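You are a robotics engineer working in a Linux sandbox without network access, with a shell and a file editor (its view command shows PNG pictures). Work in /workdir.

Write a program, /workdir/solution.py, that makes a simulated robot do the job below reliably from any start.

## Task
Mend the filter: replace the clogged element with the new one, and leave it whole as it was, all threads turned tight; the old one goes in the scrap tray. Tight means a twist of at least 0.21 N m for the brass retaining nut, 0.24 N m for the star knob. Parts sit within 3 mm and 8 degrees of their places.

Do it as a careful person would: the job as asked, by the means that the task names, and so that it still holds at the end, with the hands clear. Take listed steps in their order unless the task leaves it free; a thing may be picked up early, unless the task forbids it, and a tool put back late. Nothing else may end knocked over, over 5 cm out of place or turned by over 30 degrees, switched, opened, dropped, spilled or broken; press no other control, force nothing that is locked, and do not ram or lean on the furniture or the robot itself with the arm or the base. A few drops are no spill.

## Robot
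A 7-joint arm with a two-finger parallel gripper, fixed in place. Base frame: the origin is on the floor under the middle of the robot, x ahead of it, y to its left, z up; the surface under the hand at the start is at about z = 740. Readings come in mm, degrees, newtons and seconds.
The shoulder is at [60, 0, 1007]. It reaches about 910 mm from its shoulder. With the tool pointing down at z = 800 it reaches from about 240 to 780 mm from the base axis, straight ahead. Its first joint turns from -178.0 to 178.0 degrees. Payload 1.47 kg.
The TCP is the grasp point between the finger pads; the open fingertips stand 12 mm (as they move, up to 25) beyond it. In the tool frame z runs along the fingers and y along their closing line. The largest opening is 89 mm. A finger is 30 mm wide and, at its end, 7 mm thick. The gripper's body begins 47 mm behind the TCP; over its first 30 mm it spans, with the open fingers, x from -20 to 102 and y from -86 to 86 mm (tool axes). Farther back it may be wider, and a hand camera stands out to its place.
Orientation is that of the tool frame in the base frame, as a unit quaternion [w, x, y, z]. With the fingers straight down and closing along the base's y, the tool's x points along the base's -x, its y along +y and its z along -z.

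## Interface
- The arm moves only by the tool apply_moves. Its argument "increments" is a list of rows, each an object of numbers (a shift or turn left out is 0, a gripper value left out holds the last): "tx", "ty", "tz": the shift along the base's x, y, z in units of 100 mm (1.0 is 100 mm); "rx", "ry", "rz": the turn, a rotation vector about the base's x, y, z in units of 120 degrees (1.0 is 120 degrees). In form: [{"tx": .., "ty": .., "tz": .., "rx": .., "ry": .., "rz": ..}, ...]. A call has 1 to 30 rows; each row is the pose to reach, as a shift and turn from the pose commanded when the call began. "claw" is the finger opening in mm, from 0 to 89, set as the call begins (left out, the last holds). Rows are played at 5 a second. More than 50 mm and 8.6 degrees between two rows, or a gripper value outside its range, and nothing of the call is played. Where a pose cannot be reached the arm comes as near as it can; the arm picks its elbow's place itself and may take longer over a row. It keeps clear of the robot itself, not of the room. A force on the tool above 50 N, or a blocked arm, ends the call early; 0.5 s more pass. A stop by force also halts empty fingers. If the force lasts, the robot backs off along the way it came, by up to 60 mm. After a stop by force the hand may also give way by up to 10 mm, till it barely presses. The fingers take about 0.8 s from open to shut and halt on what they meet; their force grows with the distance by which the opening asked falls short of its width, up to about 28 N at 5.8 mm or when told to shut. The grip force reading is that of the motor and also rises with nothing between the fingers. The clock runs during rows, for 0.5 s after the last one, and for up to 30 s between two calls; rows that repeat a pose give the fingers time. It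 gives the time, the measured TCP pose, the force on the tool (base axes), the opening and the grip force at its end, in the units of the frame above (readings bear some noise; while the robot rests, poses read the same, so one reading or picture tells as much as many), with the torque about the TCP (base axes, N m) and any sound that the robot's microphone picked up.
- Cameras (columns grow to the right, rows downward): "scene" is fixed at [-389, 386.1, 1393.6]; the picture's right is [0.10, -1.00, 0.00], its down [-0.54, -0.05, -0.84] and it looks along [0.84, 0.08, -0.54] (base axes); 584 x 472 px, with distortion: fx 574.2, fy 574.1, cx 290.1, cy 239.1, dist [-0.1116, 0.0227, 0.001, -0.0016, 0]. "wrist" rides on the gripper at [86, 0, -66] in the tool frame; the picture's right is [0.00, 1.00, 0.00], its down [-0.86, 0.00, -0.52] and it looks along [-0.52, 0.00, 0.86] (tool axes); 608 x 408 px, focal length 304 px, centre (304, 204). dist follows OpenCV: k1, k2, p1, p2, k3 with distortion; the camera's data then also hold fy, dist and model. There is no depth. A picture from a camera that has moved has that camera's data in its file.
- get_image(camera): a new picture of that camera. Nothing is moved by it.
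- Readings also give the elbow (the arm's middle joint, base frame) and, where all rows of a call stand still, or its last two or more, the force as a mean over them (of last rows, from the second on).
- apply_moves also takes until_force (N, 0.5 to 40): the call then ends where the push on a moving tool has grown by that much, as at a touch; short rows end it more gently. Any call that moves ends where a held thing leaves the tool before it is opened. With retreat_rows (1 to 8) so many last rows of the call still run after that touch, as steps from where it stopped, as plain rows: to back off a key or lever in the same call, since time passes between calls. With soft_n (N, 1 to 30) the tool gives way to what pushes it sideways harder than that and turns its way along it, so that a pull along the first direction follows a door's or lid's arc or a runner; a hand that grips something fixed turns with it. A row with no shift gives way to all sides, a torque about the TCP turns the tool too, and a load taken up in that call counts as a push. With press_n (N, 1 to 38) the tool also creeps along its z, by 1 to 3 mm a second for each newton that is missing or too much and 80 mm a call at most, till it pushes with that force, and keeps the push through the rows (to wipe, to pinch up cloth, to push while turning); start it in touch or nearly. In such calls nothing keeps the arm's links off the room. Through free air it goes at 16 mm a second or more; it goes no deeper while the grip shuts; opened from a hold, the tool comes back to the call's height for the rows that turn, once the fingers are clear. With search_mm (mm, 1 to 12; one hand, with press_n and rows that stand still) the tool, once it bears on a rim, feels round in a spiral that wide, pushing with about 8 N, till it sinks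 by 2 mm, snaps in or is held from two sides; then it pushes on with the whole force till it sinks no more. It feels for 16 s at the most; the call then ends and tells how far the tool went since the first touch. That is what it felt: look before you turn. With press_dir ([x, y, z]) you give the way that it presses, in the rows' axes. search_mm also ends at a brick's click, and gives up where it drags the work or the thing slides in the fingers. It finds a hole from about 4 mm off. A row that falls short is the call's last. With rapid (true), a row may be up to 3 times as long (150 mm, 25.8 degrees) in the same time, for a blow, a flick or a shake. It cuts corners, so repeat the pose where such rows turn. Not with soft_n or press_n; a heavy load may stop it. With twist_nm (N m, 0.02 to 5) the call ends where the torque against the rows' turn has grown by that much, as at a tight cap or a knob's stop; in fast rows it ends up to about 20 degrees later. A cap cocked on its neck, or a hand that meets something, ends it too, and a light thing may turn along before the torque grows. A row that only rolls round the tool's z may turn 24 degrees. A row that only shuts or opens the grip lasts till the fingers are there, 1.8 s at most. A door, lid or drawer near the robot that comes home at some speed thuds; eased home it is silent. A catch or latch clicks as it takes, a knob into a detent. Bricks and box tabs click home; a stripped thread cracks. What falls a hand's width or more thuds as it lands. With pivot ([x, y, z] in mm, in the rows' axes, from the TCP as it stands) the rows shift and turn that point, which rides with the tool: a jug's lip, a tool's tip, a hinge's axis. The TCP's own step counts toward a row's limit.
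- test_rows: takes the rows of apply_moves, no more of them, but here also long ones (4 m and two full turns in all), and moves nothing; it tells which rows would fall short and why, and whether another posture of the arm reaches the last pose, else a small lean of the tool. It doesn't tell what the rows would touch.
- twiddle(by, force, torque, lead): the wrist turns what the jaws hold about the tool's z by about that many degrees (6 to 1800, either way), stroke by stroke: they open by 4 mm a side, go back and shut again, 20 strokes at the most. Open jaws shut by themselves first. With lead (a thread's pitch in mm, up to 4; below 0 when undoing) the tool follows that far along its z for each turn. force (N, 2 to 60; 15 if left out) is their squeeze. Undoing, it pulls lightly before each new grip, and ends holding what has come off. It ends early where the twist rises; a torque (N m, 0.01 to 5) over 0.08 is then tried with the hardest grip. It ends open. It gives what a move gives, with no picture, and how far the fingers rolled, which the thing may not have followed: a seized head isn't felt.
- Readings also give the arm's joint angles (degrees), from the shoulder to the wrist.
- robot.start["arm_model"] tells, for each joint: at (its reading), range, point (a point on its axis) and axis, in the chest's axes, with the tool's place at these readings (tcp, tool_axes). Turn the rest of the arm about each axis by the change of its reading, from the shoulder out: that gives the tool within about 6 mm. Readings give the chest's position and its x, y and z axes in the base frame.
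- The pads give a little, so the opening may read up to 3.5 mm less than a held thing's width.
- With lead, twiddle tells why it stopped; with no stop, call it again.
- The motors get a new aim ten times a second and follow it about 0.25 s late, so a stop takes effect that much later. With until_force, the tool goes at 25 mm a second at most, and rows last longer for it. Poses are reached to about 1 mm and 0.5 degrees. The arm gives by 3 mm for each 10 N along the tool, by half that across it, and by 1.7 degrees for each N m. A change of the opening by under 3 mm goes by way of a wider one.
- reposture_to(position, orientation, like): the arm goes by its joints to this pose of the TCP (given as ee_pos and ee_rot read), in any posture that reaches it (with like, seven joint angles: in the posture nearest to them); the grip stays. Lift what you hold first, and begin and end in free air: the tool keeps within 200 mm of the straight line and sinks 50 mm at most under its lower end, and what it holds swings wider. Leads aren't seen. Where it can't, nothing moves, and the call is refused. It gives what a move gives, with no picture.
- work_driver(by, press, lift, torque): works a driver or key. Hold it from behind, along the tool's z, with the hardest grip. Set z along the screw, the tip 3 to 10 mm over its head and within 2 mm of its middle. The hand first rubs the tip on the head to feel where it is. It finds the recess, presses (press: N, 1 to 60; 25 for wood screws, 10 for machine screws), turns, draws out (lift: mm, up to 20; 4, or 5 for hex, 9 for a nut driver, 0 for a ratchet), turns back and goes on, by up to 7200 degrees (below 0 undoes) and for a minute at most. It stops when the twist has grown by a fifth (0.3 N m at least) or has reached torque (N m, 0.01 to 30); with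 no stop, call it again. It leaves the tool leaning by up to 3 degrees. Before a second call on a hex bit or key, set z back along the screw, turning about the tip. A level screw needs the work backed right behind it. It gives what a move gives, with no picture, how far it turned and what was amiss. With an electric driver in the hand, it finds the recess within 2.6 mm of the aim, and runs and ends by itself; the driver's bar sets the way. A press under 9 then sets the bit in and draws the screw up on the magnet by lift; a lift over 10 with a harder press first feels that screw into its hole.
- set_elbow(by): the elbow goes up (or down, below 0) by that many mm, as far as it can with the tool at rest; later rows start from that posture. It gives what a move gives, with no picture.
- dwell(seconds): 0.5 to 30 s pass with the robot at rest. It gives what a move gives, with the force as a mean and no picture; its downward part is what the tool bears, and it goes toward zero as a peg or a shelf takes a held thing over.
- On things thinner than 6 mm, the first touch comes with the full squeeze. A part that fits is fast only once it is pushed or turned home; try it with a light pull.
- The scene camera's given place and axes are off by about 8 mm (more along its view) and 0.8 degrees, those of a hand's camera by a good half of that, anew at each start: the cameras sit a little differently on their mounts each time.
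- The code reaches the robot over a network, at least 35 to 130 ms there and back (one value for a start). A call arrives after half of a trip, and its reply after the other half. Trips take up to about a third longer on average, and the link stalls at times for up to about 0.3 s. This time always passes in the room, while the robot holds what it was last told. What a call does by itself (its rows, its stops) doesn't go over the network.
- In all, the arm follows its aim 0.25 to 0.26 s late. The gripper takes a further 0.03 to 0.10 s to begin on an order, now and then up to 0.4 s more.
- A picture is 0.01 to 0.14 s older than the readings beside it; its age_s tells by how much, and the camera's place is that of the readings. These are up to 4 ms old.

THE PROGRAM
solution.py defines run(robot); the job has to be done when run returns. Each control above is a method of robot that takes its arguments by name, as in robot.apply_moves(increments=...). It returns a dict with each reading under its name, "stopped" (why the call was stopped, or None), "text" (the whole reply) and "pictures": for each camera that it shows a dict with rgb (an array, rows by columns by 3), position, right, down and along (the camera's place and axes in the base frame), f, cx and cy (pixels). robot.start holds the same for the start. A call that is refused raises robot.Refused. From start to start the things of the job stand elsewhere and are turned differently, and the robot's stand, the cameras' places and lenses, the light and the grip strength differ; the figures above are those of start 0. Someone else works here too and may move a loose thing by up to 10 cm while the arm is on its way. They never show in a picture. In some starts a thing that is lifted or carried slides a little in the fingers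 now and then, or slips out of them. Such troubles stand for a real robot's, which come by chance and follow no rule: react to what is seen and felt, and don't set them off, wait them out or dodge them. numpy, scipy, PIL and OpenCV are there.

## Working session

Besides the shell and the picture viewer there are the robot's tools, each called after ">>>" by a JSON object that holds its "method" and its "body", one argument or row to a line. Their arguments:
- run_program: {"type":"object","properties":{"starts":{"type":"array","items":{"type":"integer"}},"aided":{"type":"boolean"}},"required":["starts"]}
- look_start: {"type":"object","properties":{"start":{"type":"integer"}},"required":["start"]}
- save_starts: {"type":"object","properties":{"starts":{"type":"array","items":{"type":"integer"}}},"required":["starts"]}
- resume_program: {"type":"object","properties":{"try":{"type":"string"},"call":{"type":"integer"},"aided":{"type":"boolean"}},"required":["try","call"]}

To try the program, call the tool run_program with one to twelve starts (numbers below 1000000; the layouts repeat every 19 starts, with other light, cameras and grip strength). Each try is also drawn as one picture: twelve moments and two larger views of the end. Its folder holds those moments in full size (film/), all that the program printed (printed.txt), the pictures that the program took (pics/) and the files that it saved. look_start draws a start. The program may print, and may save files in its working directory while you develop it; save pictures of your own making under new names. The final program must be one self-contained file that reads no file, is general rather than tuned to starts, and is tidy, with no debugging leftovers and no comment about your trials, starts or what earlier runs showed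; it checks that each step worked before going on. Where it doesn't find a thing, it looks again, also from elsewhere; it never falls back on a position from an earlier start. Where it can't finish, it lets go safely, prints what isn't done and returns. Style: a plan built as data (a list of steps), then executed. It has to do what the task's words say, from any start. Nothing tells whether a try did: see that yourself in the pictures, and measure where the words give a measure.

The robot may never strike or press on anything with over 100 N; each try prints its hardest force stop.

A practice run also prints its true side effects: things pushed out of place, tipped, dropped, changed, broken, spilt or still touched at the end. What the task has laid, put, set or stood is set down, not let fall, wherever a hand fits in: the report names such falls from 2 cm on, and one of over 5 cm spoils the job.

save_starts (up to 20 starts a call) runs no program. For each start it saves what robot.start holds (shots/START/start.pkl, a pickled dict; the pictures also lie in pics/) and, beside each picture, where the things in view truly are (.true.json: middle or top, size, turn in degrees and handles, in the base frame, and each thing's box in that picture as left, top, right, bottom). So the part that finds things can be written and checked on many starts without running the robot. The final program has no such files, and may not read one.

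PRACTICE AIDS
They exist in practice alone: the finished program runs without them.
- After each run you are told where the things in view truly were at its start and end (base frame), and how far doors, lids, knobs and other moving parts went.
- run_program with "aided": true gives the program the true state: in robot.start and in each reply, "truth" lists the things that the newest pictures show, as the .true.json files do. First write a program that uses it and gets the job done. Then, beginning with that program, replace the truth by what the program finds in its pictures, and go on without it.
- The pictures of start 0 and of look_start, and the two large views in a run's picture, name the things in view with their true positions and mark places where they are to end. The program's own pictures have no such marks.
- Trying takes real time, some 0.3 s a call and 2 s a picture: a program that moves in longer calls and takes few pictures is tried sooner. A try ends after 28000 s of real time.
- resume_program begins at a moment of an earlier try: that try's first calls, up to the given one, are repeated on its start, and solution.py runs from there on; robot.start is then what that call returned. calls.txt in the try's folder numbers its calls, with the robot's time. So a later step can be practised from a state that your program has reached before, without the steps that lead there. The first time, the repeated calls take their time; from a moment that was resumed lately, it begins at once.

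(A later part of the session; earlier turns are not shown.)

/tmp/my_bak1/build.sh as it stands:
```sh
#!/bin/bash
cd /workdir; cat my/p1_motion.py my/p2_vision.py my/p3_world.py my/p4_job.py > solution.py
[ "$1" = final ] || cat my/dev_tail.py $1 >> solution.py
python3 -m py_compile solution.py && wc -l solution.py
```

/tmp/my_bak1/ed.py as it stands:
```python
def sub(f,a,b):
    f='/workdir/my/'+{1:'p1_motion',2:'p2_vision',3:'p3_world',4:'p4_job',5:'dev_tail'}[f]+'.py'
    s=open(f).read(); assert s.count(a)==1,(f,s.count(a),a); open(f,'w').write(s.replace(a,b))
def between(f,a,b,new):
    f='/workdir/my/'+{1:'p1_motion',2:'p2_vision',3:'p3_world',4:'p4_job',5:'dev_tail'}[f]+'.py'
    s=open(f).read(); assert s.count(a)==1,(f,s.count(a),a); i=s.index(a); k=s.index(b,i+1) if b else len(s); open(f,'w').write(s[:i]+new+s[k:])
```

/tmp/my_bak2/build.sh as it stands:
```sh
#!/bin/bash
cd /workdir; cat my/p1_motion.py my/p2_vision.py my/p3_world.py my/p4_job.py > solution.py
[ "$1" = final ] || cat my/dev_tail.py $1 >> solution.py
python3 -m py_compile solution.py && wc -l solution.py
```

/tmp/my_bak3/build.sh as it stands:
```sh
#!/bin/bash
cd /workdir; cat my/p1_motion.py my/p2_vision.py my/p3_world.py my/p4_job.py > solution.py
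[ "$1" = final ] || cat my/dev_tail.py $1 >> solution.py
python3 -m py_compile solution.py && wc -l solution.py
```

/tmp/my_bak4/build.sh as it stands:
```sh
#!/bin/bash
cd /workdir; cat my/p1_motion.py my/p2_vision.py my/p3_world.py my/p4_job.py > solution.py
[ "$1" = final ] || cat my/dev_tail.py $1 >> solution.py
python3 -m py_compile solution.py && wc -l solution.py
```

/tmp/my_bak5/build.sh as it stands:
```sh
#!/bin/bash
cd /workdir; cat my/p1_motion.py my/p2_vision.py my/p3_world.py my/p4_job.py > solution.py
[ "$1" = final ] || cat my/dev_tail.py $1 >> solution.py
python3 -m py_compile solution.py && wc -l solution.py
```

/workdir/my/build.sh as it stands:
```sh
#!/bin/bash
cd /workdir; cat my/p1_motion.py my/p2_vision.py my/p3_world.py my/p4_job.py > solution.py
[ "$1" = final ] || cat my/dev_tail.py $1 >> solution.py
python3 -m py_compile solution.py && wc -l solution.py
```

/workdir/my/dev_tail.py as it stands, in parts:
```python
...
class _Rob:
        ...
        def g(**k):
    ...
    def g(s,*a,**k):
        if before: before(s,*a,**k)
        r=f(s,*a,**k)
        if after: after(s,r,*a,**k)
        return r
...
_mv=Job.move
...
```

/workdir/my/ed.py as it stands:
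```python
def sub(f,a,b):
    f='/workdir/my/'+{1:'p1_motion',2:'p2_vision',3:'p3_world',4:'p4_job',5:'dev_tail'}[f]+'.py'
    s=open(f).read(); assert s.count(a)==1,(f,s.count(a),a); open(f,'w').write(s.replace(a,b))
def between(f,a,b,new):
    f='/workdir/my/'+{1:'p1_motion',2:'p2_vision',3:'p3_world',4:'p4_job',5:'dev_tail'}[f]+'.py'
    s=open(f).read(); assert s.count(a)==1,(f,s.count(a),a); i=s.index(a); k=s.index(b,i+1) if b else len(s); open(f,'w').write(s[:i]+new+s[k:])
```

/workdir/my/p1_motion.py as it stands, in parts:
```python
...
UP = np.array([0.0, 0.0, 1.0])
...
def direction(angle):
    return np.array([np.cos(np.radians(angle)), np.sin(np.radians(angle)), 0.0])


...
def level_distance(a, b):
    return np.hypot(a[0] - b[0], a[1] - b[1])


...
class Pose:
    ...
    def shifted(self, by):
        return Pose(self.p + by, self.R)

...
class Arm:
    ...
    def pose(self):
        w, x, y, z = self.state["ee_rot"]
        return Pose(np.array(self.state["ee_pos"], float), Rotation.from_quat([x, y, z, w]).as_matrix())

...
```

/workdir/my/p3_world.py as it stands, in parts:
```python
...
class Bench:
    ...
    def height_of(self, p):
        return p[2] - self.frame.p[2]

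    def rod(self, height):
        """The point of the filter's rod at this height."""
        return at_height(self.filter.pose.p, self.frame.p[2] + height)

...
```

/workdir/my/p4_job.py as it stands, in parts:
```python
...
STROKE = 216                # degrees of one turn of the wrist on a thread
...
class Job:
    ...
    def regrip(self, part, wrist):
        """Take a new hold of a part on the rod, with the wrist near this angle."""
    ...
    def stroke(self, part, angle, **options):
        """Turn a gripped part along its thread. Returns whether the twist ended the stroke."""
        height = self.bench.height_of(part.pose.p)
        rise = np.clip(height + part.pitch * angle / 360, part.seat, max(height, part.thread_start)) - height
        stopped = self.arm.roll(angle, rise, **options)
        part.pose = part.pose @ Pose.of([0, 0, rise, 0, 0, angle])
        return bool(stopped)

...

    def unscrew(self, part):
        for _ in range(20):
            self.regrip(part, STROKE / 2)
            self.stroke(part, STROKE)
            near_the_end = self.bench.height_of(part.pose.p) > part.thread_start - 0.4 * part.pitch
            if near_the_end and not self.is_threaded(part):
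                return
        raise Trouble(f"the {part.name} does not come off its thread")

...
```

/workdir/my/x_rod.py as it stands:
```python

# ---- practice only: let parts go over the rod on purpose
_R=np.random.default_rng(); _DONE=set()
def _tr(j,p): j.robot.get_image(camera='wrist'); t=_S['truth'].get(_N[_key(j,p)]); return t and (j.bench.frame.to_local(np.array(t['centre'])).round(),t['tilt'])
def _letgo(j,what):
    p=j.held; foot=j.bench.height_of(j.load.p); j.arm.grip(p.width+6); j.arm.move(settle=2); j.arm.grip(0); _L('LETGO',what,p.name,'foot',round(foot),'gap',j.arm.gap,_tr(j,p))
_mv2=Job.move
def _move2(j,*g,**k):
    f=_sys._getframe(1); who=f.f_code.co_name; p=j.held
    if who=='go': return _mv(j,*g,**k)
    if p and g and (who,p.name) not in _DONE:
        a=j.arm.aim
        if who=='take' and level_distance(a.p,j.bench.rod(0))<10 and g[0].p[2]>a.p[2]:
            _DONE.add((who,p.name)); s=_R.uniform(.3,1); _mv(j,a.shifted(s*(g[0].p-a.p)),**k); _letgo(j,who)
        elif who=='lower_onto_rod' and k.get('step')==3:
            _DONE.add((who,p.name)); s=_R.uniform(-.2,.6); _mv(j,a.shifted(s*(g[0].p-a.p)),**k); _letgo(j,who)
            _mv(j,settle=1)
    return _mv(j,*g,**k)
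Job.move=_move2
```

```bash
cd /workdir; for r in 3007; do grep -h " X \|STEP trial\|PRINT\|stroke" runs/039_start$r/log.txt | sed 's/  */ /g; s/ t[0-9]*\]/]/' | awk '/stroke/{printf "s(%s) ",$(NF-2); next}{print}' | cut -c1-170; done
```

```text
s(0.01) s(0.02) s(-0.05) s(-0.01) s(-0.02) s(-0.02) s(0.0) s(-0.02) s(-0.06) s(-0.03) s(0.0) [99] ==== STEP trial star knob -9 cw
[114] X DROPPED star knob from -9 z 912.4 F [0.16 0.56 0.02] T -0.01 gap 52.1 part (897.0, 91.0, 0) filter ([440.0, 100.0], -90.0)
[119] X gripped z 912.3 F [-0.17 -0.31 0.1 ] T 0.02 gap 34.2 part (897.0, 91.0, 0) filter ([440.0, 100.0], -90.0)
[121] X pull free=False z 912.6 F [0.7 0.3 0. ] T -0.01 gap 34.2 part (898.0, 91.0, 0) filter ([440.0, 100.0], -90.0)
[126] X cw30 z 911.2 F [2.2 0.5 0.2] T 0.03 gap 34.1 part (897.0, 61.0, 0) filter ([440.0, 100.0], -90.0)
[128] X cw30 z 911.1 F [-0.1 -0.1 -0.9] T 0.01 gap 34.1 part (897.0, 31.0, 0) filter ([440.0, 100.0], -90.0)
[130] X cw30 z 911.0 F [ 0. 1.6 -0.2] T -0.05 gap 34.1 part (897.0, 1.0, 0) filter ([440.0, 100.0], -90.0)
[132] X ccw30 z 911.1 F [ 0.6 -0.2 -0.3] T 0.01 gap 34.1 part (897.0, 31.0, 0) filter ([440.0, 100.0], -90.0)
[134] X ccw30 z 911.2 F [0.3 0.4 0.1] T -0.01 gap 34.1 part (897.0, 61.0, 0) filter ([440.0, 100.0], -90.0)
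[136] X ccw30 z 911.4 F [ 0.1 -0.3 0.1] T 0.0 gap 34.1 part (898.0, 91.0, 0) filter ([440.0, 100.0], -90.0)
[138] X ccw30 z 911.1 F [ 0.1 -0.2 0.5] T 0.04 gap 34.1 part (900.0, 121.0, 0) filter ([440.0, 100.0], -90.0)
[140] X ccw30 z 910.8 F [ 0.4 -0.5 -0.4] T 0.0 gap 34.1 part (900.0, 151.0, 0) filter ([440.0, 100.0], -90.0)
[142] X ccw30 z 911.0 F [-0.1 -0.2 0.3] T 0.01 gap 34.1 part (900.0, -179.0, 0) filter ([440.0, 100.0], -90.0)
[144] X ccw30 z 911.9 F [-0.6 -0.5 -0.3] T 0.01 gap 34.1 part (901.0, -149.0, 0) filter ([440.0, 100.0], -90.0)
[146] X pull free=True z 915.8 F [-1. 0.2 0. ] T -0.02 gap 34.1 part (905.0, -149.0, 0) filter ([440.0, 100.0], -90.0)
[147] ==== STEP trial star knob 11 cw
[162] X DROPPED star knob from 11 z 912.1 F [-0.06 -0.21 -0.12] T -0.01 gap 51.7 part (897.0, -161.0, 0) filter ([440.0, 100.0], -90.0)
[167] X gripped z 912.9 F [-0.22 0.07 0.37] T -0.01 gap 33.9 part (897.0, -161.0, 0) filter ([440.0, 100.0], -90.0)
[169] X pull free=False z 913.0 F [ 0.8 0.1 -0.2] T -0.01 gap 33.9 part (897.0, -161.0, 0) filter ([440.0, 100.0], -90.0)
[174] X cw30 z 913.0 F [0.7 0.7 0.4] T 0.01 gap 34.0 part (897.0, 169.0, 0) filter ([440.0, 100.0], -90.0)
[176] X cw30 z 912.9 F [-0.2 -0.7 -0.5] T -0.01 gap 34.0 part (897.0, 139.0, 0) filter ([440.0, 100.0], -90.0)
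[178] X cw30 z 912.8 F [ 2. 2.6 -0.7] T 0.0 gap 34.0 part (897.0, 109.0, 0) filter ([440.0, 100.0], -90.0)
[180] X ccw30 z 912.9 F [1.5 2.4 0.3] T -0.05 gap 34.0 part (897.0, 139.0, 0) filter ([440.0, 100.0], -90.0)
[182] X ccw30 z 913.0 F [0. 3.5 0.7] T -0.04 gap 34.0 part (897.0, 169.0, 0) filter ([440.0, 100.0], -90.0)
[184] X ccw30 z 913.0 F [ 1. -0.4 0.4] T -0.01 gap 34.0 part (897.0, -161.0, 0) filter ([440.0, 100.0], -90.0)
[186] X ccw30 z 913.1 F [-0.2 -0.7 0.1] T -0.01 gap 34.0 part (898.0, -131.0, 0) filter ([440.0, 100.0], -90.0)
[188] X ccw30 z 913.1 F [-0.1 -0.1 0.2] T -0.03 gap 34.0 part (898.0, -101.0, 0) filter ([440.0, 100.0], -90.0)
[190] X ccw30 z 913.0 F [-0.4 -1.2 2.5] T 0.01 gap 34.0 part (897.0, -71.0, 0) filter ([440.0, 100.0], -90.0)
[192] X ccw30 z 913.0 F [-0.3 -0.5 0.3] T 0.0 gap 34.0 part (897.0, -41.0, 0) filter ([440.0, 100.0], -90.0)
[194] X pull free=True z 917.6 F [-0.6 -0.3 0.1] T 0.01 gap 34.0 part (902.0, -41.0, 0) filter ([440.0, 100.0], -90.0)
[195] ==== STEP trial star knob 11 rise
[210] X DROPPED star knob from 11 z 911.4 F [0.05 0.06 0.15] T 0.0 gap 51.9 part (897.0, -54.0, 0) filter ([440.0, 100.0], -90.0)
[215] X gripped z 912.4 F [0.56 0.36 0.32] T 0.0 gap 34.0 part (897.0, -54.0, 0) filter ([440.0, 100.0], -90.0)
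[217] X pull free=False z 912.4 F [ 0.3 -0.6 0. ] T 0.0 gap 34.0 part (897.0, -54.0, 0) filter ([440.0, 100.0], -90.0)
[219] X ccw30 rise z 912.4 F [ 0.9 2.1 -2.5] T -0.2 gap 35.4 part (897.0, -52.0, 0) filter ([440.0, 100.0], -90.0)
[221] X ccw30 rise z 912.7 F [ 1. -0.4 -2.3] T -0.4 gap 35.9 part (897.0, -51.0, 0) filter ([439.0, 100.0], -89.0)
[223] X ccw30 rise z 914.2 F [ 0.7 -0.3 0.4] T 0.02 gap 35.9 part (899.0, -21.0, 0) filter ([439.0, 100.0], -89.0)
[225] X ccw30 rise z 915.3 F [-0.3 -0.3 0.2] T -0.01 gap 35.9 part (900.0, 9.0, 0) filter ([439.0, 100.0], -89.0)
[227] X ccw30 rise z 916.3 F [ 0.6 -0.3 -0.5] T 0.0 gap 35.9 part (901.0, 39.0, 0) filter ([439.0, 100.0], -89.0)
[229] X ccw30 rise z 916.2 F [ 0.7 -1.4 -0.5] T 0.04 gap 35.9 part (901.0, 69.0, 0) filter ([439.0, 100.0], -89.0)
[231] X ccw30 rise z 917.1 F [-0.3 0.4 -0.6] T 0.0 gap 35.9 part (902.0, 99.0, 0) filter ([439.0, 100.0], -89.0)
[233] X pull free=True z 921.5 F [-0.5 -0.4 -0.9] T 0.01 gap 35.9 part (906.0, 99.0, 0) filter ([439.0, 100.0], -89.0)
[234] ==== STEP trial star knob 11 wiggle
[249] X DROPPED star knob from 11 z 911.3 F [-0.04 0.22 -0.07] T 0.03 gap 52.5 part (897.0, 69.0, 0) filter ([439.0, 100.0], -89.0)
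[254] X gripped z 913.6 F [ 0.28 -0.01 0.21] T 0.0 gap 34.0 part (897.0, 69.0, 0) filter ([439.0, 100.0], -89.0)
[256] X pull free=False z 913.7 F [-0.6 -0.5 0.8] T 0.0 gap 34.0 part (897.0, 69.0, 0) filter ([439.0, 100.0], -89.0)
[258] X ccw z 914.5 F [ 0.7 -1.1 -0.4] T -0.01 gap 34.0 part (898.0, 95.0, 0) filter ([439.0, 100.0], -89.0)
[260] X cw z 915.2 F [-0.5 -0.3 0.3] T -0.01 gap 34.0 part (899.0, 70.0, 0) filter ([439.0, 100.0], -89.0)
[262] X ccw z 916.2 F [-0.8 -0.1 -0.6] T -0.02 gap 34.0 part (900.0, 95.0, 0) filter ([439.0, 100.0], -89.0)
[264] X cw z 916.2 F [ 0.4 0.5 -0.5] T -0.01 gap 34.0 part (900.0, 70.0, 0) filter ([439.0, 100.0], -89.0)
[266] X ccw z 917.0 F [-0.5 0.1 -0.1] T 0.01 gap 34.0 part (901.0, 95.0, 0) filter ([439.0, 100.0], -89.0)
[268] X cw z 917.5 F [0.5 0.3 0.3] T -0.02 gap 34.0 part (901.0, 70.0, 0) filter ([439.0, 100.0], -89.0)
[270] X ccw z 918.1 F [ 0.8 0.5 -0.3] T -0.01 gap 34.0 part (902.0, 95.0, 0) filter ([439.0, 100.0], -89.0)
[272] X cw z 918.7 F [-0.1 0.2 0.7] T -0.01 gap 34.0 part (902.0, 69.0, 0) filter ([439.0, 100.0], -89.0)
[274] X pull free=True z 923.6 F [-0.9 0.1 -0.5] T 0.01 gap 34.0 part (907.0, 69.0, 0) filter ([439.0, 100.0], -89.0)
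[275] ==== STEP trial star knob 3 cw
[291] X DROPPED star knob from 3 z 911.4 F [-0.13 -0.06 -0.28] T -0.03 gap 51.9 part (897.0, -89.0, 0) filter ([439.0, 100.0], -89.0)
[296] X gripped z 912.6 F [-0.21 -0.01 0.11] T -0.03 gap 34.0 part (897.0, -89.0, 0) filter ([439.0, 100.0], -89.0)
[298] X pull free=False z 912.7 F [ 0.2 -0.6 0.2] T 0.02 gap 34.0 part (898.0, -89.0, 0) filter ([439.0, 100.0], -89.0)
[303] X cw30 z 912.6 F [0.4 0.3 0.1] T -0.02 gap 33.8 part (897.0, -119.0, 0) filter ([439.0, 100.0], -89.0)
[305] X cw30 z 912.5 F [ 0.2 -0.2 0. ] T 0.0 gap 33.8 part (897.0, -148.0, 0) filter ([439.0, 100.0], -89.0)
[307] X cw30 z 912.4 F [0.2 0.5 0.2] T 0.02 gap 33.8 part (897.0, -179.0, 0) filter ([439.0, 100.0], -89.0)
[309] X ccw30 z 912.5 F [-0.5 0.2 0. ] T -0.02 gap 33.8 part (897.0, -149.0, 0) filter ([439.0, 100.0], -89.0)
[311] X ccw30 z 912.6 F [-0.1 0.2 -0.4] T -0.04 gap 33.8 part (897.0, -118.0, 0) filter ([439.0, 100.0], -89.0)
[313] X ccw30 z 912.6 F [0. 1.3 0. ] T -0.02 gap 33.8 part (897.0, -88.0, 0) filter ([439.0, 100.0], -89.0)
[315] X ccw30 z 912.6 F [ 0.5 -0.2 0. ] T 0.01 gap 33.8 part (897.0, -58.0, 0) filter ([439.0, 100.0], -89.0)
[317] X ccw30 z 912.6 F [-1.2 -0.5 -1. ] T -0.03 gap 33.8 part (897.0, -28.0, 0) filter ([439.0, 100.0], -89.0)
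[319] X ccw30 z 912.6 F [-0.6 0.3 -0.2] T 0.0 gap 33.8 part (897.0, 2.0, 0) filter ([439.0, 100.0], -89.0)
[321] X ccw30 z 912.6 F [-0.1 -0.7 -0.1] T 0.03 gap 33.8 part (897.0, 31.0, 0) filter ([439.0, 100.0], -89.0)
[323] X pull free=True z 917.6 F [0.1 0.5 0.1] T -0.01 gap 33.8 part (902.0, 31.0, 0) filter ([439.0, 100.0], -89.0)
s(-0.02) s(0.01) s(0.02) s(-0.02) s(-0.05) s(-0.06) s(-0.01) s(0.06) s(-0.08) s(0.0) s(-0.01) [410] ==== STEP trial retaining nut -9 cw
[425] X DROPPED retaining nut from -9 z 887.9 F [ 0.12 -0.23 0.04] T 0.02 gap 48.8 part (869.0, 96.0, 0) filter ([439.0, 100.0], -89.0)
[430] X gripped z 888.0 F [0.05 0.45 0.14] T 0.0 gap 31.5 part (869.0, 96.0, 0) filter ([439.0, 100.0], -89.0)
[432] X pull free=False z 888.0 F [0.1 0.2 0.7] T 0.02 gap 31.5 part (869.0, 96.0, 0) filter ([439.0, 100.0], -89.0)
[437] X cw30 z 887.9 F [-0.4 0.5 0.3] T -0.01 gap 31.5 part (869.0, 66.0, 0) filter ([439.0, 100.0], -89.0)
[439] X cw30 z 887.8 F [0.1 1. 0.3] T -0.01 gap 31.5 part (869.0, 36.0, 0) filter ([439.0, 100.0], -89.0)
[441] X cw30 z 887.6 F [-0.5 -0.4 -0.2] T 0.02 gap 31.5 part (869.0, 6.0, 0) filter ([439.0, 100.0], -89.0)
[443] X ccw30 z 887.8 F [-1.1 0.7 -0.2] T 0.0 gap 31.5 part (869.0, 36.0, 0) filter ([439.0, 100.0], -89.0)
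[445] X ccw30 z 887.9 F [-0.2 0.1 -0.7] T 0.0 gap 31.5 part (869.0, 66.0, 0) filter ([439.0, 100.0], -89.0)
[447] X ccw30 z 888.0 F [-0.3 -0.6 0.2] T 0.0 gap 31.5 part (869.0, 96.0, 0) filter ([439.0, 100.0], -89.0)
[449] X ccw30 z 888.0 F [ 0.1 -1.1 -0.3] T -0.02 gap 31.5 part (869.0, 126.0, 0) filter ([439.0, 100.0], -89.0)
[451] X ccw30 z 888.0 F [-0.2 -0.6 0.7] T -0.02 gap 31.5 part (869.0, 156.0, 0) filter ([439.0, 100.0], -89.0)
[453] X ccw30 z 888.0 F [-0.9 0.7 0.5] T 0.0 gap 31.5 part (869.0, -174.0, 0) filter ([439.0, 100.0], -89.0)
[455] X ccw30 z 888.0 F [ 0.7 -1. 0.4] T 0.02 gap 31.5 part (869.0, -144.0, 0) filter ([439.0, 100.0], -89.0)
[457] X pull free=True z 892.8 F [-0.2 0. -1.4] T 0.0 gap 31.5 part (874.0, -144.0, 0) filter ([439.0, 100.0], -89.0)
[458] ==== STEP trial retaining nut 30 cw
[473] X DROPPED retaining nut from 30 z 887.2 F [0.15 0.05 0.02] T -0.03 gap 49.4 part (869.0, -160.0, 0) filter ([439.0, 100.0], -89.0)
[478] X gripped z 888.2 F [0.27 0.46 0.05] T 0.01 gap 31.5 part (869.0, -160.0, 0) filter ([439.0, 100.0], -89.0)
[480] X pull free=False z 888.2 F [-0.4 0.2 -0.7] T 0.0 gap 31.5 part (869.0, -160.0, 0) filter ([439.0, 100.0], -89.0)
[485] X cw30 z 888.1 F [0. 0. 0.] T -0.02 gap 31.9 part (869.0, 170.0, 0) filter ([439.0, 100.0], -89.0)
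[487] X cw30 z 888.0 F [-0.5 0.3 1.3] T 0.03 gap 31.9 part (869.0, 139.0, 0) filter ([439.0, 100.0], -89.0)
[489] X cw30 z 887.8 F [ 0. -0.4 -0.1] T -0.01 gap 31.9 part (869.0, 110.0, 0) filter ([439.0, 100.0], -89.0)
[491] X ccw30 z 888.0 F [-0.4 0.1 0.4] T -0.03 gap 31.9 part (869.0, 140.0, 0) filter ([439.0, 100.0], -89.0)
[493] X ccw30 z 888.1 F [-0.1 0.4 -0.4] T -0.01 gap 31.9 part (869.0, 170.0, 0) filter ([439.0, 100.0], -89.0)
[495] X ccw30 z 888.2 F [0.6 0.7 1. ] T 0.02 gap 31.9 part (869.0, -160.0, 0) filter ([439.0, 100.0], -89.0)
[497] X ccw30 z 888.2 F [-0.3 -0.4 0.2] T -0.02 gap 31.9 part (869.0, -130.0, 0) filter ([439.0, 100.0], -89.0)
[499] X ccw30 z 888.2 F [0.8 0.6 0.2] T 0.0 gap 31.9 part (869.0, -100.0, 0) filter ([439.0, 100.0], -89.0)
[501] X ccw30 z 888.2 F [ 0.8 0.1 -1.1] T -0.02 gap 31.9 part (869.0, -70.0, 0) filter ([439.0, 100.0], -89.0)
[503] X ccw30 z 888.3 F [ 0.2 0.1 -0.5] T -0.03 gap 31.9 part (869.0, -40.0, 0) filter ([439.0, 100.0], -89.0)
[505] X pull free=True z 892.3 F [ 0.6 0. -2.2] T -0.02 gap 31.9 part (873.0, -41.0, 0) filter ([439.0, 100.0], -89.0)
[506] ==== STEP trial retaining nut 30 rise
[521] X DROPPED retaining nut from 30 z 887.5 F [-0.1 0.1 0.17] T 0.01 gap 48.9 part (869.0, -68.0, 0) filter ([439.0, 100.0], -89.0)
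[526] X gripped z 888.4 F [-0.72 0.08 0.48] T 0.0 gap 31.7 part (869.0, -68.0, 0) filter ([439.0, 100.0], -89.0)
[528] X pull free=False z 888.4 F [-0.4 0.6 -0.5] T 0.03 gap 31.7 part (869.0, -68.0, 0) filter ([439.0, 100.0], -89.0)
[530] X ccw30 rise z 888.3 F [-0.8 0.1 0. ] T -0.11 gap 32.0 part (869.0, -65.0, 0) filter ([439.0, 100.0], -89.0)
[532] X ccw30 rise z 889.3 F [ 0.5 -0.4 -0.8] T -0.03 gap 31.0 part (870.0, -47.0, 0) filter ([439.0, 100.0], -89.0)
[534] X ccw30 rise z 889.5 F [ 2.2 -0.7 -0.3] T -0.01 gap 31.0 part (871.0, -17.0, 0) filter ([439.0, 100.0], -89.0)
[536] X ccw30 rise z 890.3 F [ 2.5 1.6 -0.4] T 0.03 gap 31.0 part (871.0, 13.0, 0) filter ([439.0, 100.0], -89.0)
[538] X ccw30 rise z 890.7 F [-0.6 0.9 -0.1] T -0.02 gap 31.0 part (872.0, 43.0, 0) filter ([439.0, 100.0], -89.0)
[540] X ccw30 rise z 891.4 F [-0.3 0. -0.5] T -0.01 gap 31.0 part (872.0, 73.0, 0) filter ([439.0, 100.0], -89.0)
[542] X ccw30 rise z 891.6 F [ 0.7 -0.2 -0.9] T -0.01 gap 31.0 part (873.0, 103.0, 0) filter ([439.0, 100.0], -89.0)
[544] X pull free=True z 896.6 F [-0.8 0.3 -0.8] T 0.02 gap 31.0 part (878.0, 103.0, 0) filter ([439.0, 100.0], -89.0)
[545] ==== STEP trial retaining nut 30 wiggle
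[560] X DROPPED retaining nut from 30 z 887.8 F [-0.24 -0.09 0.37] T -0.01 gap 49.3 part (869.0, 72.0, 0) filter ([439.0, 100.0], -89.0)
[565] X gripped z 888.4 F [-1.15 0.1 0.6 ] T 0.02 gap 30.7 part (869.0, 72.0, 0) filter ([439.0, 100.0], -89.0)
[567] X pull free=False z 888.5 F [ 0.6 -1.1 -0.4] T 0.02 gap 30.7 part (870.0, 72.0, 0) filter ([439.0, 100.0], -89.0)
[569] X ccw z 889.1 F [-0.4 0.4 0.2] T -0.02 gap 30.7 part (870.0, 97.0, 0) filter ([439.0, 100.0], -89.0)
[571] X cw z 888.5 F [-1.9 -0.9 -1.7] T -0.02 gap 30.7 part (869.0, 73.0, 0) filter ([439.0, 100.0], -89.0)
[573] X ccw z 888.8 F [-4.7 -0.5 -0.9] T -0.03 gap 32.1 part (871.0, 83.0, 0) filter ([439.0, 100.0], -89.0)
[575] X cw z 890.8 F [-0.6 -0.4 -1.4] T -0.01 gap 32.1 part (872.0, 58.0, 0) filter ([439.0, 100.0], -89.0)
[577] X ccw z 891.0 F [-0.6 0.5 -0.6] T -0.01 gap 32.1 part (872.0, 83.0, 0) filter ([439.0, 100.0], -89.0)
[579] X cw z 891.8 F [ 0. 0.5 -0.2] T -0.01 gap 32.1 part (873.0, 58.0, 0) filter ([439.0, 100.0], -89.0)
[581] X ccw z 892.2 F [-1. -0.6 -0.2] T -0.02 gap 32.1 part (873.0, 83.0, 0) filter ([439.0, 100.0], -89.0)
[583] X cw z 892.7 F [ 0.5 -0.1 -1.1] T -0.02 gap 32.1 part (874.0, 58.0, 0) filter ([439.0, 100.0], -89.0)
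[585] X pull free=True z 897.9 F [-0.4 0. 0.1] T 0.01 gap 32.1 part (879.0, 58.0, 0) filter ([439.0, 100.0], -89.0)
[586] ==== STEP trial retaining nut 8 cw
[602] X DROPPED retaining nut from 8 z 887.4 F [ 0.03 0.22 -0.26] T 0.03 gap 49.1 part (869.0, -117.0, 0) filter ([439.0, 100.0], -89.0)
[607] X gripped z 887.7 F [-0.42 -1.09 0.38] T -0.04 gap 31.7 part (869.0, -117.0, 0) filter ([439.0, 100.0], -89.0)
[609] X pull free=False z 887.7 F [ 1.2 -0.7 0.2] T -0.02 gap 31.7 part (869.0, -117.0, 0) filter ([439.0, 100.0], -89.0)
[614] X cw30 z 887.8 F [ 0.3 0. -0.3] T 0.0 gap 31.1 part (869.0, -147.0, 0) filter ([439.0, 100.0], -89.0)
[616] X cw30 z 887.8 F [ 0.6 0.3 -0.3] T 0.0 gap 31.1 part (869.0, -177.0, 0) filter ([439.0, 100.0], -89.0)
[618] X cw30 z 887.6 F [ 0.6 -0.2 0. ] T -0.02 gap 31.1 part (869.0, 153.0, 0) filter ([439.0, 100.0], -89.0)
[620] X ccw30 z 887.8 F [-0.8 0. -0.6] T -0.01 gap 31.1 part (869.0, -177.0, 0) filter ([439.0, 100.0], -89.0)
[622] X ccw30 z 887.8 F [ 0. -0.1 0. ] T -0.02 gap 31.1 part (869.0, -147.0, 0) filter ([439.0, 100.0], -89.0)
[624] X ccw30 z 887.8 F [0.5 0.7 0.3] T -0.02 gap 31.1 part (869.0, -117.0, 0) filter ([439.0, 100.0], -89.0)
[626] X ccw30 z 887.8 F [ 0.4 -0.1 -0.9] T 0.01 gap 31.1 part (869.0, -87.0, 0) filter ([439.0, 100.0], -89.0)
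[628] X ccw30 z 887.8 F [ 1.2 -0.1 -0.8] T -0.01 gap 31.1 part (869.0, -57.0, 0) filter ([439.0, 100.0], -89.0)
[630] X ccw30 z 887.8 F [ 0.6 -0.5 -0.4] T -0.03 gap 31.1 part (869.0, -27.0, 0) filter ([439.0, 100.0], -89.0)
[632] X ccw30 z 887.8 F [ 0.4 -0.4 0.5] T 0.01 gap 31.1 part (869.0, 3.0, 0) filter ([439.0, 100.0], -89.0)
[634] X pull free=True z 892.0 F [ 0.2 -1.2 -1. ] T 0.0 gap 31.1 part (874.0, 3.0, 0) filter ([439.0, 100.0], -89.0)
```

```bash
cd /workdir; grep -h " X ccw30 z" runs/039_start3012/log.txt | sed 's/.* T \([-0-9.]*\) .*/\1/' | sort -n | sed -n '1p;$p' | tr '\n' ' '; cat > /tmp/e5.py <<'E'
exec(open('/workdir/my/ed.py').read())
sub(4,'''    def unscrew(self, part):
''','''    def unscrew(self, part):
        """Turn a part off its thread. One that only rests on the thread's start binds unless first turned in."""
        if self.bench.height_of(part.pose.p) > (part.seat + part.thread_start) / 2:
            self.regrip(part, -STROKE / 4)
            self.stroke(part, -STROKE / 2, pace=12, twist_nm=0.15)
''')
E
python3 /tmp/e5.py; python3 - <<'E'
s=open('/workdir/my/x_rod.py').read()
a=s.index("        if who=='take' and"); b=s.index("    return _mv(j,*g,**k)\nJob.move")
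s=s[:a]+'''        off=direction(_R.uniform(0,360))*_R.uniform(0,1)**1.5*35
        if who=='take' and level_distance(a.p,j.bench.rod(0))<10 and g[0].p[2]>a.p[2]:
            _DONE.add((who,p.name))
            if _R.uniform()<.6: _mv(j,*g,**k); _mv(j,g[0].shifted(off+UP*4),step=10); _letgo(j,f'{who} off {np.linalg.norm(off):.0f}'); _mv(j,settle=1)
        elif who=='lower_onto_rod':
            _DONE.add((who,p.name))
            if _R.uniform()<.7: _mv(j,a.shifted(off),step=10); _letgo(j,f'{who} off {np.linalg.norm(off):.0f}'); _mv(j,settle=1)
'''+s[b:]
open('/workdir/my/x_tip.py','w').write(s)
E
my/build.sh my/x_tip.py
```

```text
-0.06 0.04 1867 solution.py
```

>>> {"method": "run_program", "body": {
  "starts": [3004,3006,3007,3008,3009,3010,3011,3012],
  "aided": true
}}

```text
start 3004: the program ran to its end; ended at 1959 s after 775 calls; force stops 1, the hardest at 50 N; side effects: none; picture: runs/040_start3004/film.png
truly, at the start (base frame, mm): element middle [328.0, 691.0, 760.0], turned -44.0 degrees; filter cover middle [311.0, 382.0, 835.0], turned -45.0 degrees; star knob middle [311.0, 382.0, 891.0], turned -45.0 degrees; scrap tray top [516.0, 311.0, 762.0], turned -45.0 degrees; filter head middle [311.0, 382.0, 829.0], turned -45.0 degrees; filter kit board middle [325.0, 396.0, 749.0], turned -45.0 degrees; scrap tray middle [516.0, 311.0, 773.0], turned -45.0 degrees
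truly, at the end (base frame, mm): element middle [328.0, 691.0, 760.0], turned -44.0 degrees; filter cover middle [311.0, 382.0, 835.0], turned -45.0 degrees; star knob middle [254.0, 337.0, 769.0], turned 168.0 degrees; scrap tray top [516.0, 311.0, 762.0], turned -45.0 degrees; filter head middle [312.0, 382.0, 829.0], turned -45.0 degrees; filter kit board middle [325.0, 396.0, 749.0], turned -45.0 degrees; scrap tray middle [516.0, 311.0, 773.0], turned -45.0 degrees; knurled collet nut middle [113.0, 721.0, 752.0], turned 135.0 degrees
unscrew the star knob: the star knob slipped out of the fingers
unscrew the star knob: the fingers do not get round the star knob
unscrew the star knob: the fingers do not get round the star knob
unscrew the star knob: the fingers do not get round the star knob
unscrew the star knob: the fingers do not get round the star knob
unscrew the star knob: the fingers have no clean hold of the star knob
unscrew the star knob: the fingers do not get round the star knob
unscrew the star knob: the fingers do not get round the star knob
unscrew the star knob: the fingers have no clean hold of the star knob
unscrew the star knob: the fingers do not get round the star knob
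Not done: unscrew the star knob; lift the cover off; unscrew the retaining nut; put the clogged element in the scrap tray; put the new element on; put the retaining nut on; turn the retaining nut tight; put the cover on; put the star knob on; turn the star knob tight; check the result with the hand clear
t 1959.2 calls 775 pics 159

start 3006: the program ran to its end; ended at 817 s after 368 calls; force stops 0; side effects: none; picture: runs/040_start3006/film.png
truly, at the start (base frame, mm): element middle [537.0, 148.0, 786.0], turned -90.0 degrees; filter cover middle [440.0, 100.0, 835.0], turned -90.0 degrees; star knob middle [440.0, 100.0, 891.0], turned -90.0 degrees; scrap tray top [535.0, -95.0, 762.0], turned -90.0 degrees; scrap tray middle [535.0, -95.0, 773.0], turned -90.0 degrees
truly, at the end (base frame, mm): element middle [537.0, 148.0, 786.0], turned -90.0 degrees; filter cover middle [447.0, 97.0, 857.0], turned -95.0 degrees; star knob middle [460.0, 250.0, 769.0], turned 33.0 degrees; clogged element middle [440.0, 100.0, 824.0], turned -90.0 degrees; scrap tray top [535.0, -95.0, 762.0], turned -90.0 degrees; scrap tray middle [535.0, -95.0, 773.0], turned -90.0 degrees; filter head middle [440.0, 100.0, 829.0], turned -90.0 degrees; filter kit board middle [460.0, 100.0, 749.0], turned -90.0 degrees; filter leaflet middle [768.0, 209.0, 873.0], turned -82.0 degrees
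lift the cover off: the cover slipped out of the fingers
lift the cover off: the cover is nowhere to be seen
lift the cover off: the cover is nowhere to be seen
lift the cover off: the cover is nowhere to be seen
lift the cover off: the cover is nowhere to be seen
lift the cover off: the cover is nowhere to be seen
lift the cover off: the cover is nowhere to be seen
lift the cover off: the cover is nowhere to be seen
lift the cover off: the cover is nowhere to be seen
lift the cover off: the cover is nowhere to be seen
Not done: lift the cover off; unscrew the retaining nut; put the clogged element in the scrap tray; put the new element on; put the retaining nut on; turn the retaining nut tight; put the cover on; put the star knob on; turn the star knob tight; check the result with the hand clear
t 816.6 calls 368 pics 130

start 3007: the program ran to its end; ended at 1936 s after 690 calls; force stops 0; side effects: fl knob is still touched; picture: runs/040_start3007/film.png
truly, at the start (base frame, mm): element middle [475.0, 264.0, 786.0], turned -49.0 degrees; filter cover middle [440.0, 100.0, 835.0], turned -90.0 degrees; star knob middle [440.0, 100.0, 891.0], turned -90.0 degrees; scrap tray top [535.0, -95.0, 762.0], turned -90.0 degrees; filter head middle [440.0, 100.0, 829.0], turned -90.0 degrees; filter kit board middle [460.0, 100.0, 749.0], turned -90.0 degrees
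truly, at the end (base frame, mm): element middle [475.0, 264.0, 786.0], turned -49.0 degrees; filter cover middle [440.0, 100.0, 835.0], turned -90.0 degrees; scrap tray top [535.0, -95.0, 762.0], turned -90.0 degrees; filter head middle [440.0, 100.0, 829.0], turned -90.0 degrees; filter kit board middle [460.0, 100.0, 749.0], turned -90.0 degrees; filter leaflet middle [740.0, 103.0, 873.0], turned -88.0 degrees; scrap tray middle [535.0, -95.0, 773.0], turned -90.0 degrees; knurled collet nut middle [540.0, 480.0, 752.0], turned 90.0 degrees; knurled collet nut middle [606.0, 480.0, 752.0], turned 90.0 degrees
unscrew the star knob: the star knob slipped out of the fingers
unscrew the star knob: the star knob is nowhere to be seen
unscrew the star knob: the star knob is nowhere to be seen
unscrew the star knob: the star knob is nowhere to be seen
unscrew the star knob: the star knob is nowhere to be seen
unscrew the star knob: the star knob is nowhere to be seen
unscrew the star knob: the star knob is nowhere to be seen
unscrew the star knob: the star knob is nowhere to be seen
unscrew the star knob: the star knob is nowhere to be seen
unscrew the star knob: the star knob is nowhere to be seen
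Not done: unscrew the star knob; lift the cover off; unscrew the retaining nut; put the clogged element in the scrap tray; put the new element on; put the retaining nut on; turn the retaining nut tight; put the cover on; put the star knob on; turn the star knob tight; check the result with the hand clear
t 1936.4 calls 690 pics 283

start 3008: the program ran to its end; ended at 811 s after 370 calls; force stops 0; side effects: none; picture: runs/040_start3008/film.png
truly, at the start (base frame, mm): element middle [279.0, 569.0, 786.0], turned -94.0 degrees; filter cover middle [240.0, 453.0, 835.0], turned -45.0 degrees; star knob middle [240.0, 453.0, 891.0], turned -45.0 degrees; scrap tray top [445.0, 382.0, 762.0], turned -45.0 degrees; scrap tray middle [445.0, 382.0, 773.0], turned -45.0 degrees
truly, at the end (base frame, mm): element middle [279.0, 569.0, 786.0], turned -94.0 degrees; filter cover middle [243.0, 446.0, 857.0], turned -46.0 degrees; star knob middle [149.0, 574.0, 769.0], turned 81.0 degrees; clogged element middle [240.0, 453.0, 824.0], turned -45.0 degrees; scrap tray top [445.0, 382.0, 762.0], turned -45.0 degrees; scrap tray middle [445.0, 382.0, 773.0], turned -45.0 degrees; filter leaflet middle [474.0, 716.0, 873.0], turned -26.0 degrees; filter head middle [240.0, 453.0, 829.0], turned -45.0 degrees; filter kit board middle [255.0, 467.0, 749.0], turned -45.0 degrees
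lift the cover off: the cover slipped out of the fingers
lift the cover off: the cover is nowhere to be seen
lift the cover off: the cover is nowhere to be seen
lift the cover off: the cover is nowhere to be seen
lift the cover off: the cover is nowhere to be seen
lift the cover off: the cover is nowhere to be seen
lift the cover off: the cover is nowhere to be seen
lift the cover off: the cover is nowhere to be seen
lift the cover off: the cover is nowhere to be seen
lift the cover off: the cover is nowhere to be seen
Not done: lift the cover off; unscrew the retaining nut; put the clogged element in the scrap tray; put the new element on; put the retaining nut on; turn the retaining nut tight; put the cover on; put the star knob on; turn the star knob tight; check the result with the hand clear
t 811.2 calls 370 pics 130

start 3009: the program ran to its end; ended at 1333 s after 709 calls; force stops 0; side effects: fl retainer on the floor; fl bowl was dropped, not set down; fl retainer was dropped, not set down; picture: runs/040_start3009/film.png
truly, at the start (base frame, mm): element middle [245.0, 780.0, 786.0], turned -178.0 degrees; filter cover middle [276.0, 559.0, 835.0], turned -45.0 degrees; star knob middle [276.0, 559.0, 891.0], turned -45.0 degrees; scrap tray top [481.0, 488.0, 762.0], turned -45.0 degrees
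truly, at the end (base frame, mm): element middle [275.0, 558.0, 824.0], turned -135.0 degrees; filter cover middle [139.0, 632.0, 803.0], turned -20.0 degrees; star knob middle [348.0, 448.0, 775.0], turned 103.0 degrees; clogged element middle [481.0, 489.0, 790.0], turned -130.0 degrees; scrap tray top [481.0, 488.0, 762.0], turned -45.0 degrees; filter head middle [276.0, 558.0, 829.0], turned -45.0 degrees; filter kit board middle [290.0, 573.0, 749.0], turned -45.0 degrees; filter leaflet middle [517.0, 805.0, 873.0], turned -42.0 degrees; scrap tray middle [481.0, 488.0, 773.0], turned -45.0 degrees
unscrew the star knob: the star knob slipped out of the fingers
lift the cover off: the cover slipped out of the fingers
lift the cover off: the cover is nowhere to be seen
unscrew the retaining nut: the retaining nut slipped out of the fingers
put the new element on: the new element slipped out of the fingers
put the retaining nut on: the retaining nut slipped out of the fingers
put the retaining nut on: the retaining nut is nowhere to be seen
put the retaining nut on: the retaining nut is nowhere to be seen
put the retaining nut on: the retaining nut is nowhere to be seen
put the retaining nut on: the retaining nut is nowhere to be seen
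put the retaining nut on: the retaining nut is nowhere to be seen
put the retaining nut on: the retaining nut is nowhere to be seen
put the retaining nut on: the retaining nut is nowhere to be seen
put the retaining nut on: the retaining nut is nowhere to be seen
put the retaining nut on: the retaining nut is nowhere to be seen
Not done: put the retaining nut on; turn the retaining nut tight; put the cover on; put the star knob on; turn the star knob tight; check the result with the hand clear
t 1333.3 calls 709 pics 208

start 3010: the program ran to its end; ended at 715 s after 351 calls; force stops 0; side effects: none; picture: runs/040_start3010/film.png
truly, at the start (base frame, mm): element middle [148.0, 589.0, 786.0], turned 123.0 degrees; filter cover middle [240.0, 523.0, 835.0], turned -45.0 degrees; star knob middle [240.0, 523.0, 891.0], turned -45.0 degrees; scrap tray top [445.0, 453.0, 762.0], turned -45.0 degrees
truly, at the end (base frame, mm): element middle [148.0, 589.0, 786.0], turned 123.0 degrees; filter cover middle [236.0, 529.0, 857.0], turned -45.0 degrees; star knob middle [312.0, 417.0, 769.0], turned 167.0 degrees; clogged element middle [240.0, 523.0, 824.0], turned -45.0 degrees; scrap tray top [445.0, 453.0, 762.0], turned -45.0 degrees; filter leaflet middle [391.0, 835.0, 873.0], turned -57.0 degrees; filter head middle [240.0, 523.0, 829.0], turned -45.0 degrees; filter kit board middle [255.0, 537.0, 749.0], turned -45.0 degrees; scrap tray middle [445.0, 453.0, 773.0], turned -45.0 degrees
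unscrew the star knob: the star knob slipped out of the fingers
lift the cover off: the cover slipped out of the fingers
lift the cover off: the cover is nowhere to be seen
lift the cover off: the cover is nowhere to be seen
lift the cover off: the cover is nowhere to be seen
lift the cover off: the cover is nowhere to be seen
lift the cover off: the cover is nowhere to be seen
lift the cover off: the cover is nowhere to be seen
lift the cover off: the cover is nowhere to be seen
lift the cover off: the cover is nowhere to be seen
lift the cover off: the cover is nowhere to be seen
Not done: lift the cover off; unscrew the retaining nut; put the clogged element in the scrap tray; put the new element on; put the retaining nut on; turn the retaining nut tight; put the cover on; put the star knob on; turn the star knob tight; check the result with the hand clear
t 715.0 calls 351 pics 115

start 3011: the program ran to its end; ended at 1767 s after 878 calls; force stops 0; side effects: none; picture: runs/040_start3011/film.png
truly, at the start (base frame, mm): element middle [253.0, 735.0, 786.0], turned -61.0 degrees; filter cover middle [276.0, 488.0, 835.0], turned -45.0 degrees; star knob middle [276.0, 488.0, 891.0], turned -45.0 degrees; scrap tray top [481.0, 417.0, 762.0], turned -45.0 degrees; scrap tray middle [481.0, 417.0, 773.0], turned -45.0 degrees
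truly, at the end (base frame, mm): element middle [276.0, 488.0, 824.0], turned 13.0 degrees; filter cover middle [276.0, 495.0, 857.0], turned -86.0 degrees; star knob middle [184.0, 602.0, 775.0], turned 94.0 degrees; clogged element middle [482.0, 417.0, 790.0], turned -134.0 degrees; scrap tray top [481.0, 417.0, 762.0], turned -45.0 degrees; filter head middle [276.0, 488.0, 829.0], turned -45.0 degrees; filter leaflet middle [608.0, 704.0, 873.0], turned -43.0 degrees; filter kit board middle [290.0, 502.0, 749.0], turned -45.0 degrees; scrap tray middle [481.0, 417.0, 773.0], turned -45.0 degrees
unscrew the star knob: the star knob slipped out of the fingers
lift the cover off: the cover slipped out of the fingers
unscrew the retaining nut: the retaining nut slipped out of the fingers
put the clogged element in the scrap tray: the clogged element slipped out of the fingers
put the new element on: the new element slipped out of the fingers
put the new element on: the new element slipped out of the fingers
The retaining nut is turned tight, to 0.40 N m.
put the cover on: the cover slipped out of the fingers
put the cover on: the cover is nowhere to be seen
put the cover on: the cover is nowhere to be seen
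put the cover on: the cover is nowhere to be seen
put the cover on: the cover is nowhere to be seen
put the cover on: the cover is nowhere to be seen
put the cover on: the cover is nowhere to be seen
put the cover on: the cover is nowhere to be seen
put the cover on: the cover is nowhere to be seen
put the cover on: the cover is nowhere to be seen
Not done: put the cover on; put the star knob on; turn the star knob tight; check the result with the hand clear
t 1767.3 calls 878 pics 251

start 3012: the program ran to its end; ended at 820 s after 368 calls; force stops 0; side effects: none; picture: runs/040_start3012/film.png
truly, at the start (base frame, mm): element middle [217.0, 804.0, 759.0], turned 131.0 degrees; filter cover middle [170.0, 523.0, 835.0], turned -45.0 degrees; star knob middle [170.0, 523.0, 891.0], turned -45.0 degrees; scrap tray top [375.0, 453.0, 762.0], turned -45.0 degrees; scrap tray middle [375.0, 453.0, 773.0], turned -45.0 degrees; filter head middle [170.0, 523.0, 829.0], turned -45.0 degrees; filter kit board middle [184.0, 537.0, 749.0], turned -45.0 degrees
truly, at the end (base frame, mm): element middle [217.0, 804.0, 759.0], turned 131.0 degrees; filter cover middle [170.0, 523.0, 860.0], turned -45.0 degrees; star knob middle [77.0, 644.0, 769.0], turned 117.0 degrees; scrap tray top [380.0, 449.0, 762.0], turned -42.0 degrees; scrap tray middle [380.0, 449.0, 773.0], turned -42.0 degrees; filter leaflet middle [439.0, 795.0, 873.0], turned -60.0 degrees; filter head middle [170.0, 523.0, 829.0], turned -45.0 degrees; filter kit board middle [184.0, 537.0, 749.0], turned -45.0 degrees
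unscrew the star knob: the star knob slipped out of the fingers
lift the cover off: the cover slipped out of the fingers
lift the cover off: the cover is nowhere to be seen
lift the cover off: the cover is nowhere to be seen
lift the cover off: the cover is nowhere to be seen
lift the cover off: the cover is nowhere to be seen
lift the cover off: the cover is nowhere to be seen
lift the cover off: the cover is nowhere to be seen
lift the cover off: the cover is nowhere to be seen
lift the cover off: the cover is nowhere to be seen
lift the cover off: the cover is nowhere to be seen
Not done: lift the cover off; unscrew the retaining nut; put the clogged element in the scrap tray; put the new element on; put the retaining nut on; turn the retaining nut tight; put the cover on; put the star knob on; turn the star knob tight; check the result with the hand clear
t 820.0 calls 368 pics 127
```

```bash
cd /workdir; my/build.sh final; for r in runs/040_*; do echo $r; grep -h "LETGO" $r/log.txt | sed 's/array//; s/  */ /g'; done
```

```text
1757 solution.py
runs/040_start3004
[104 t187] LETGO take off 4 star knob foot 157 gap 0.1 (([-15., -73., 11.]), 180)
runs/040_start3006
[119 t211] LETGO take off 21 cover foot 158 gap 0.3 (([ 3., 7., 100.]), 16)
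runs/040_start3007
[104 t180] LETGO take off 13 star knob foot 158 gap 0.2 (([ -14., -440., -607.]), 180)
runs/040_start3008
[119 t206] LETGO take off 11 cover foot 159 gap 0.0 (([ 7., -3., 99.]), 16)
runs/040_start3009
[113 t192] LETGO take off 12 star knob foot 161 gap 0.1 (([ -9., 163., 10.]), 180)
[162 t282] LETGO take off 1 cover foot 159 gap 0.0 (([ -0., 0., 101.]), 6)
[280 t502] LETGO take off 22 retaining nut foot 157 gap 0.0 (([-26., 144., 7.]), 180)
[371 t656] LETGO lower_onto_rod off 30 new element foot 156 gap 0.0 (([105., 65., 18.]), 90)
[499 t890] LETGO lower_onto_rod off 18 retaining nut foot 156 gap 0.1 None
runs/040_start3010
[104 t181] LETGO take off 2 star knob foot 158 gap 0.2 (([ -0., -1., 140.]), 0)
[153 t264] LETGO take off 21 cover foot 157 gap 0.0 (([ -7., 1., 100.]), 16)
runs/040_start3011
[104 t176] LETGO take off 13 star knob foot 156 gap 0.2 (([-82., 226., -7.]), 180)
[153 t268] LETGO take off 2 cover foot 158 gap 0.0 (([-0., -1., 77.]), 0)
[250 t435] LETGO take off 15 retaining nut foot 159 gap 0.0 (([ 77., 141., 8.]), 180)
[298 t526] LETGO take off 1 clogged element foot 158 gap 0.0 (([-1., -0., 66.]), 0)
[368 t641] LETGO lower_onto_rod off 0 new element foot 156 gap 0.0 (([-0., 0., 66.]), 0)
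[394 t684] LETGO take off 2 new element foot 158 gap 0.1 (([ 1., -0., 66.]), 0)
[572 t979] LETGO lower_onto_rod off 27 cover foot 156 gap 0.1 (([-26., 22., 140.]), 48)
runs/040_start3012
[98 t165] LETGO take off 3 star knob foot 159 gap 0.0 (([110., 24., 12.]), 180)
[146 t262] LETGO take off 5 cover foot 157 gap 0.0 (([ 0., 0., 103.]), 7)
```

>>> {"method": "run_program", "body": {
  "starts": [3003]
}}

```text
start 3003: the program ran to its end; ended at 819 s after 487 calls; force stops 0; side effects: none; picture: runs/041_start3003/film.png
truly, at the start (base frame, mm): element middle [502.0, 439.0, 786.0], turned 24.0 degrees; filter cover middle [440.0, 200.0, 835.0], turned -90.0 degrees; star knob middle [440.0, 200.0, 891.0], turned -90.0 degrees; scrap tray top [535.0, 5.0, 762.0], turned -90.0 degrees; filter head middle [440.0, 200.0, 829.0], turned -90.0 degrees; filter kit board middle [460.0, 200.0, 749.0], turned -90.0 degrees; scrap tray middle [535.0, 5.0, 773.0], turned -90.0 degrees
truly, at the end (base frame, mm): filter cover middle [440.0, 199.0, 835.0], turned -94.0 degrees; star knob middle [440.0, 200.0, 891.0], turned 54.0 degrees; clogged element middle [535.0, 4.0, 790.0], turned -180.0 degrees; scrap tray top [535.0, 5.0, 762.0], turned -90.0 degrees; filter head middle [440.0, 200.0, 829.0], turned -90.0 degrees; filter kit board middle [460.0, 200.0, 749.0], turned -90.0 degrees; scrap tray middle [535.0, 5.0, 773.0], turned -90.0 degrees; filter leaflet middle [814.0, 125.0, 873.0], turned -100.0 degrees
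lift the cover off: the cover slipped out of the fingers
put the new element on: the new element slipped out of the fingers
The retaining nut is turned tight, to 0.43 N m.
The star knob is turned tight, to 0.50 N m.
The filter has its new element and both threads are tight.
```

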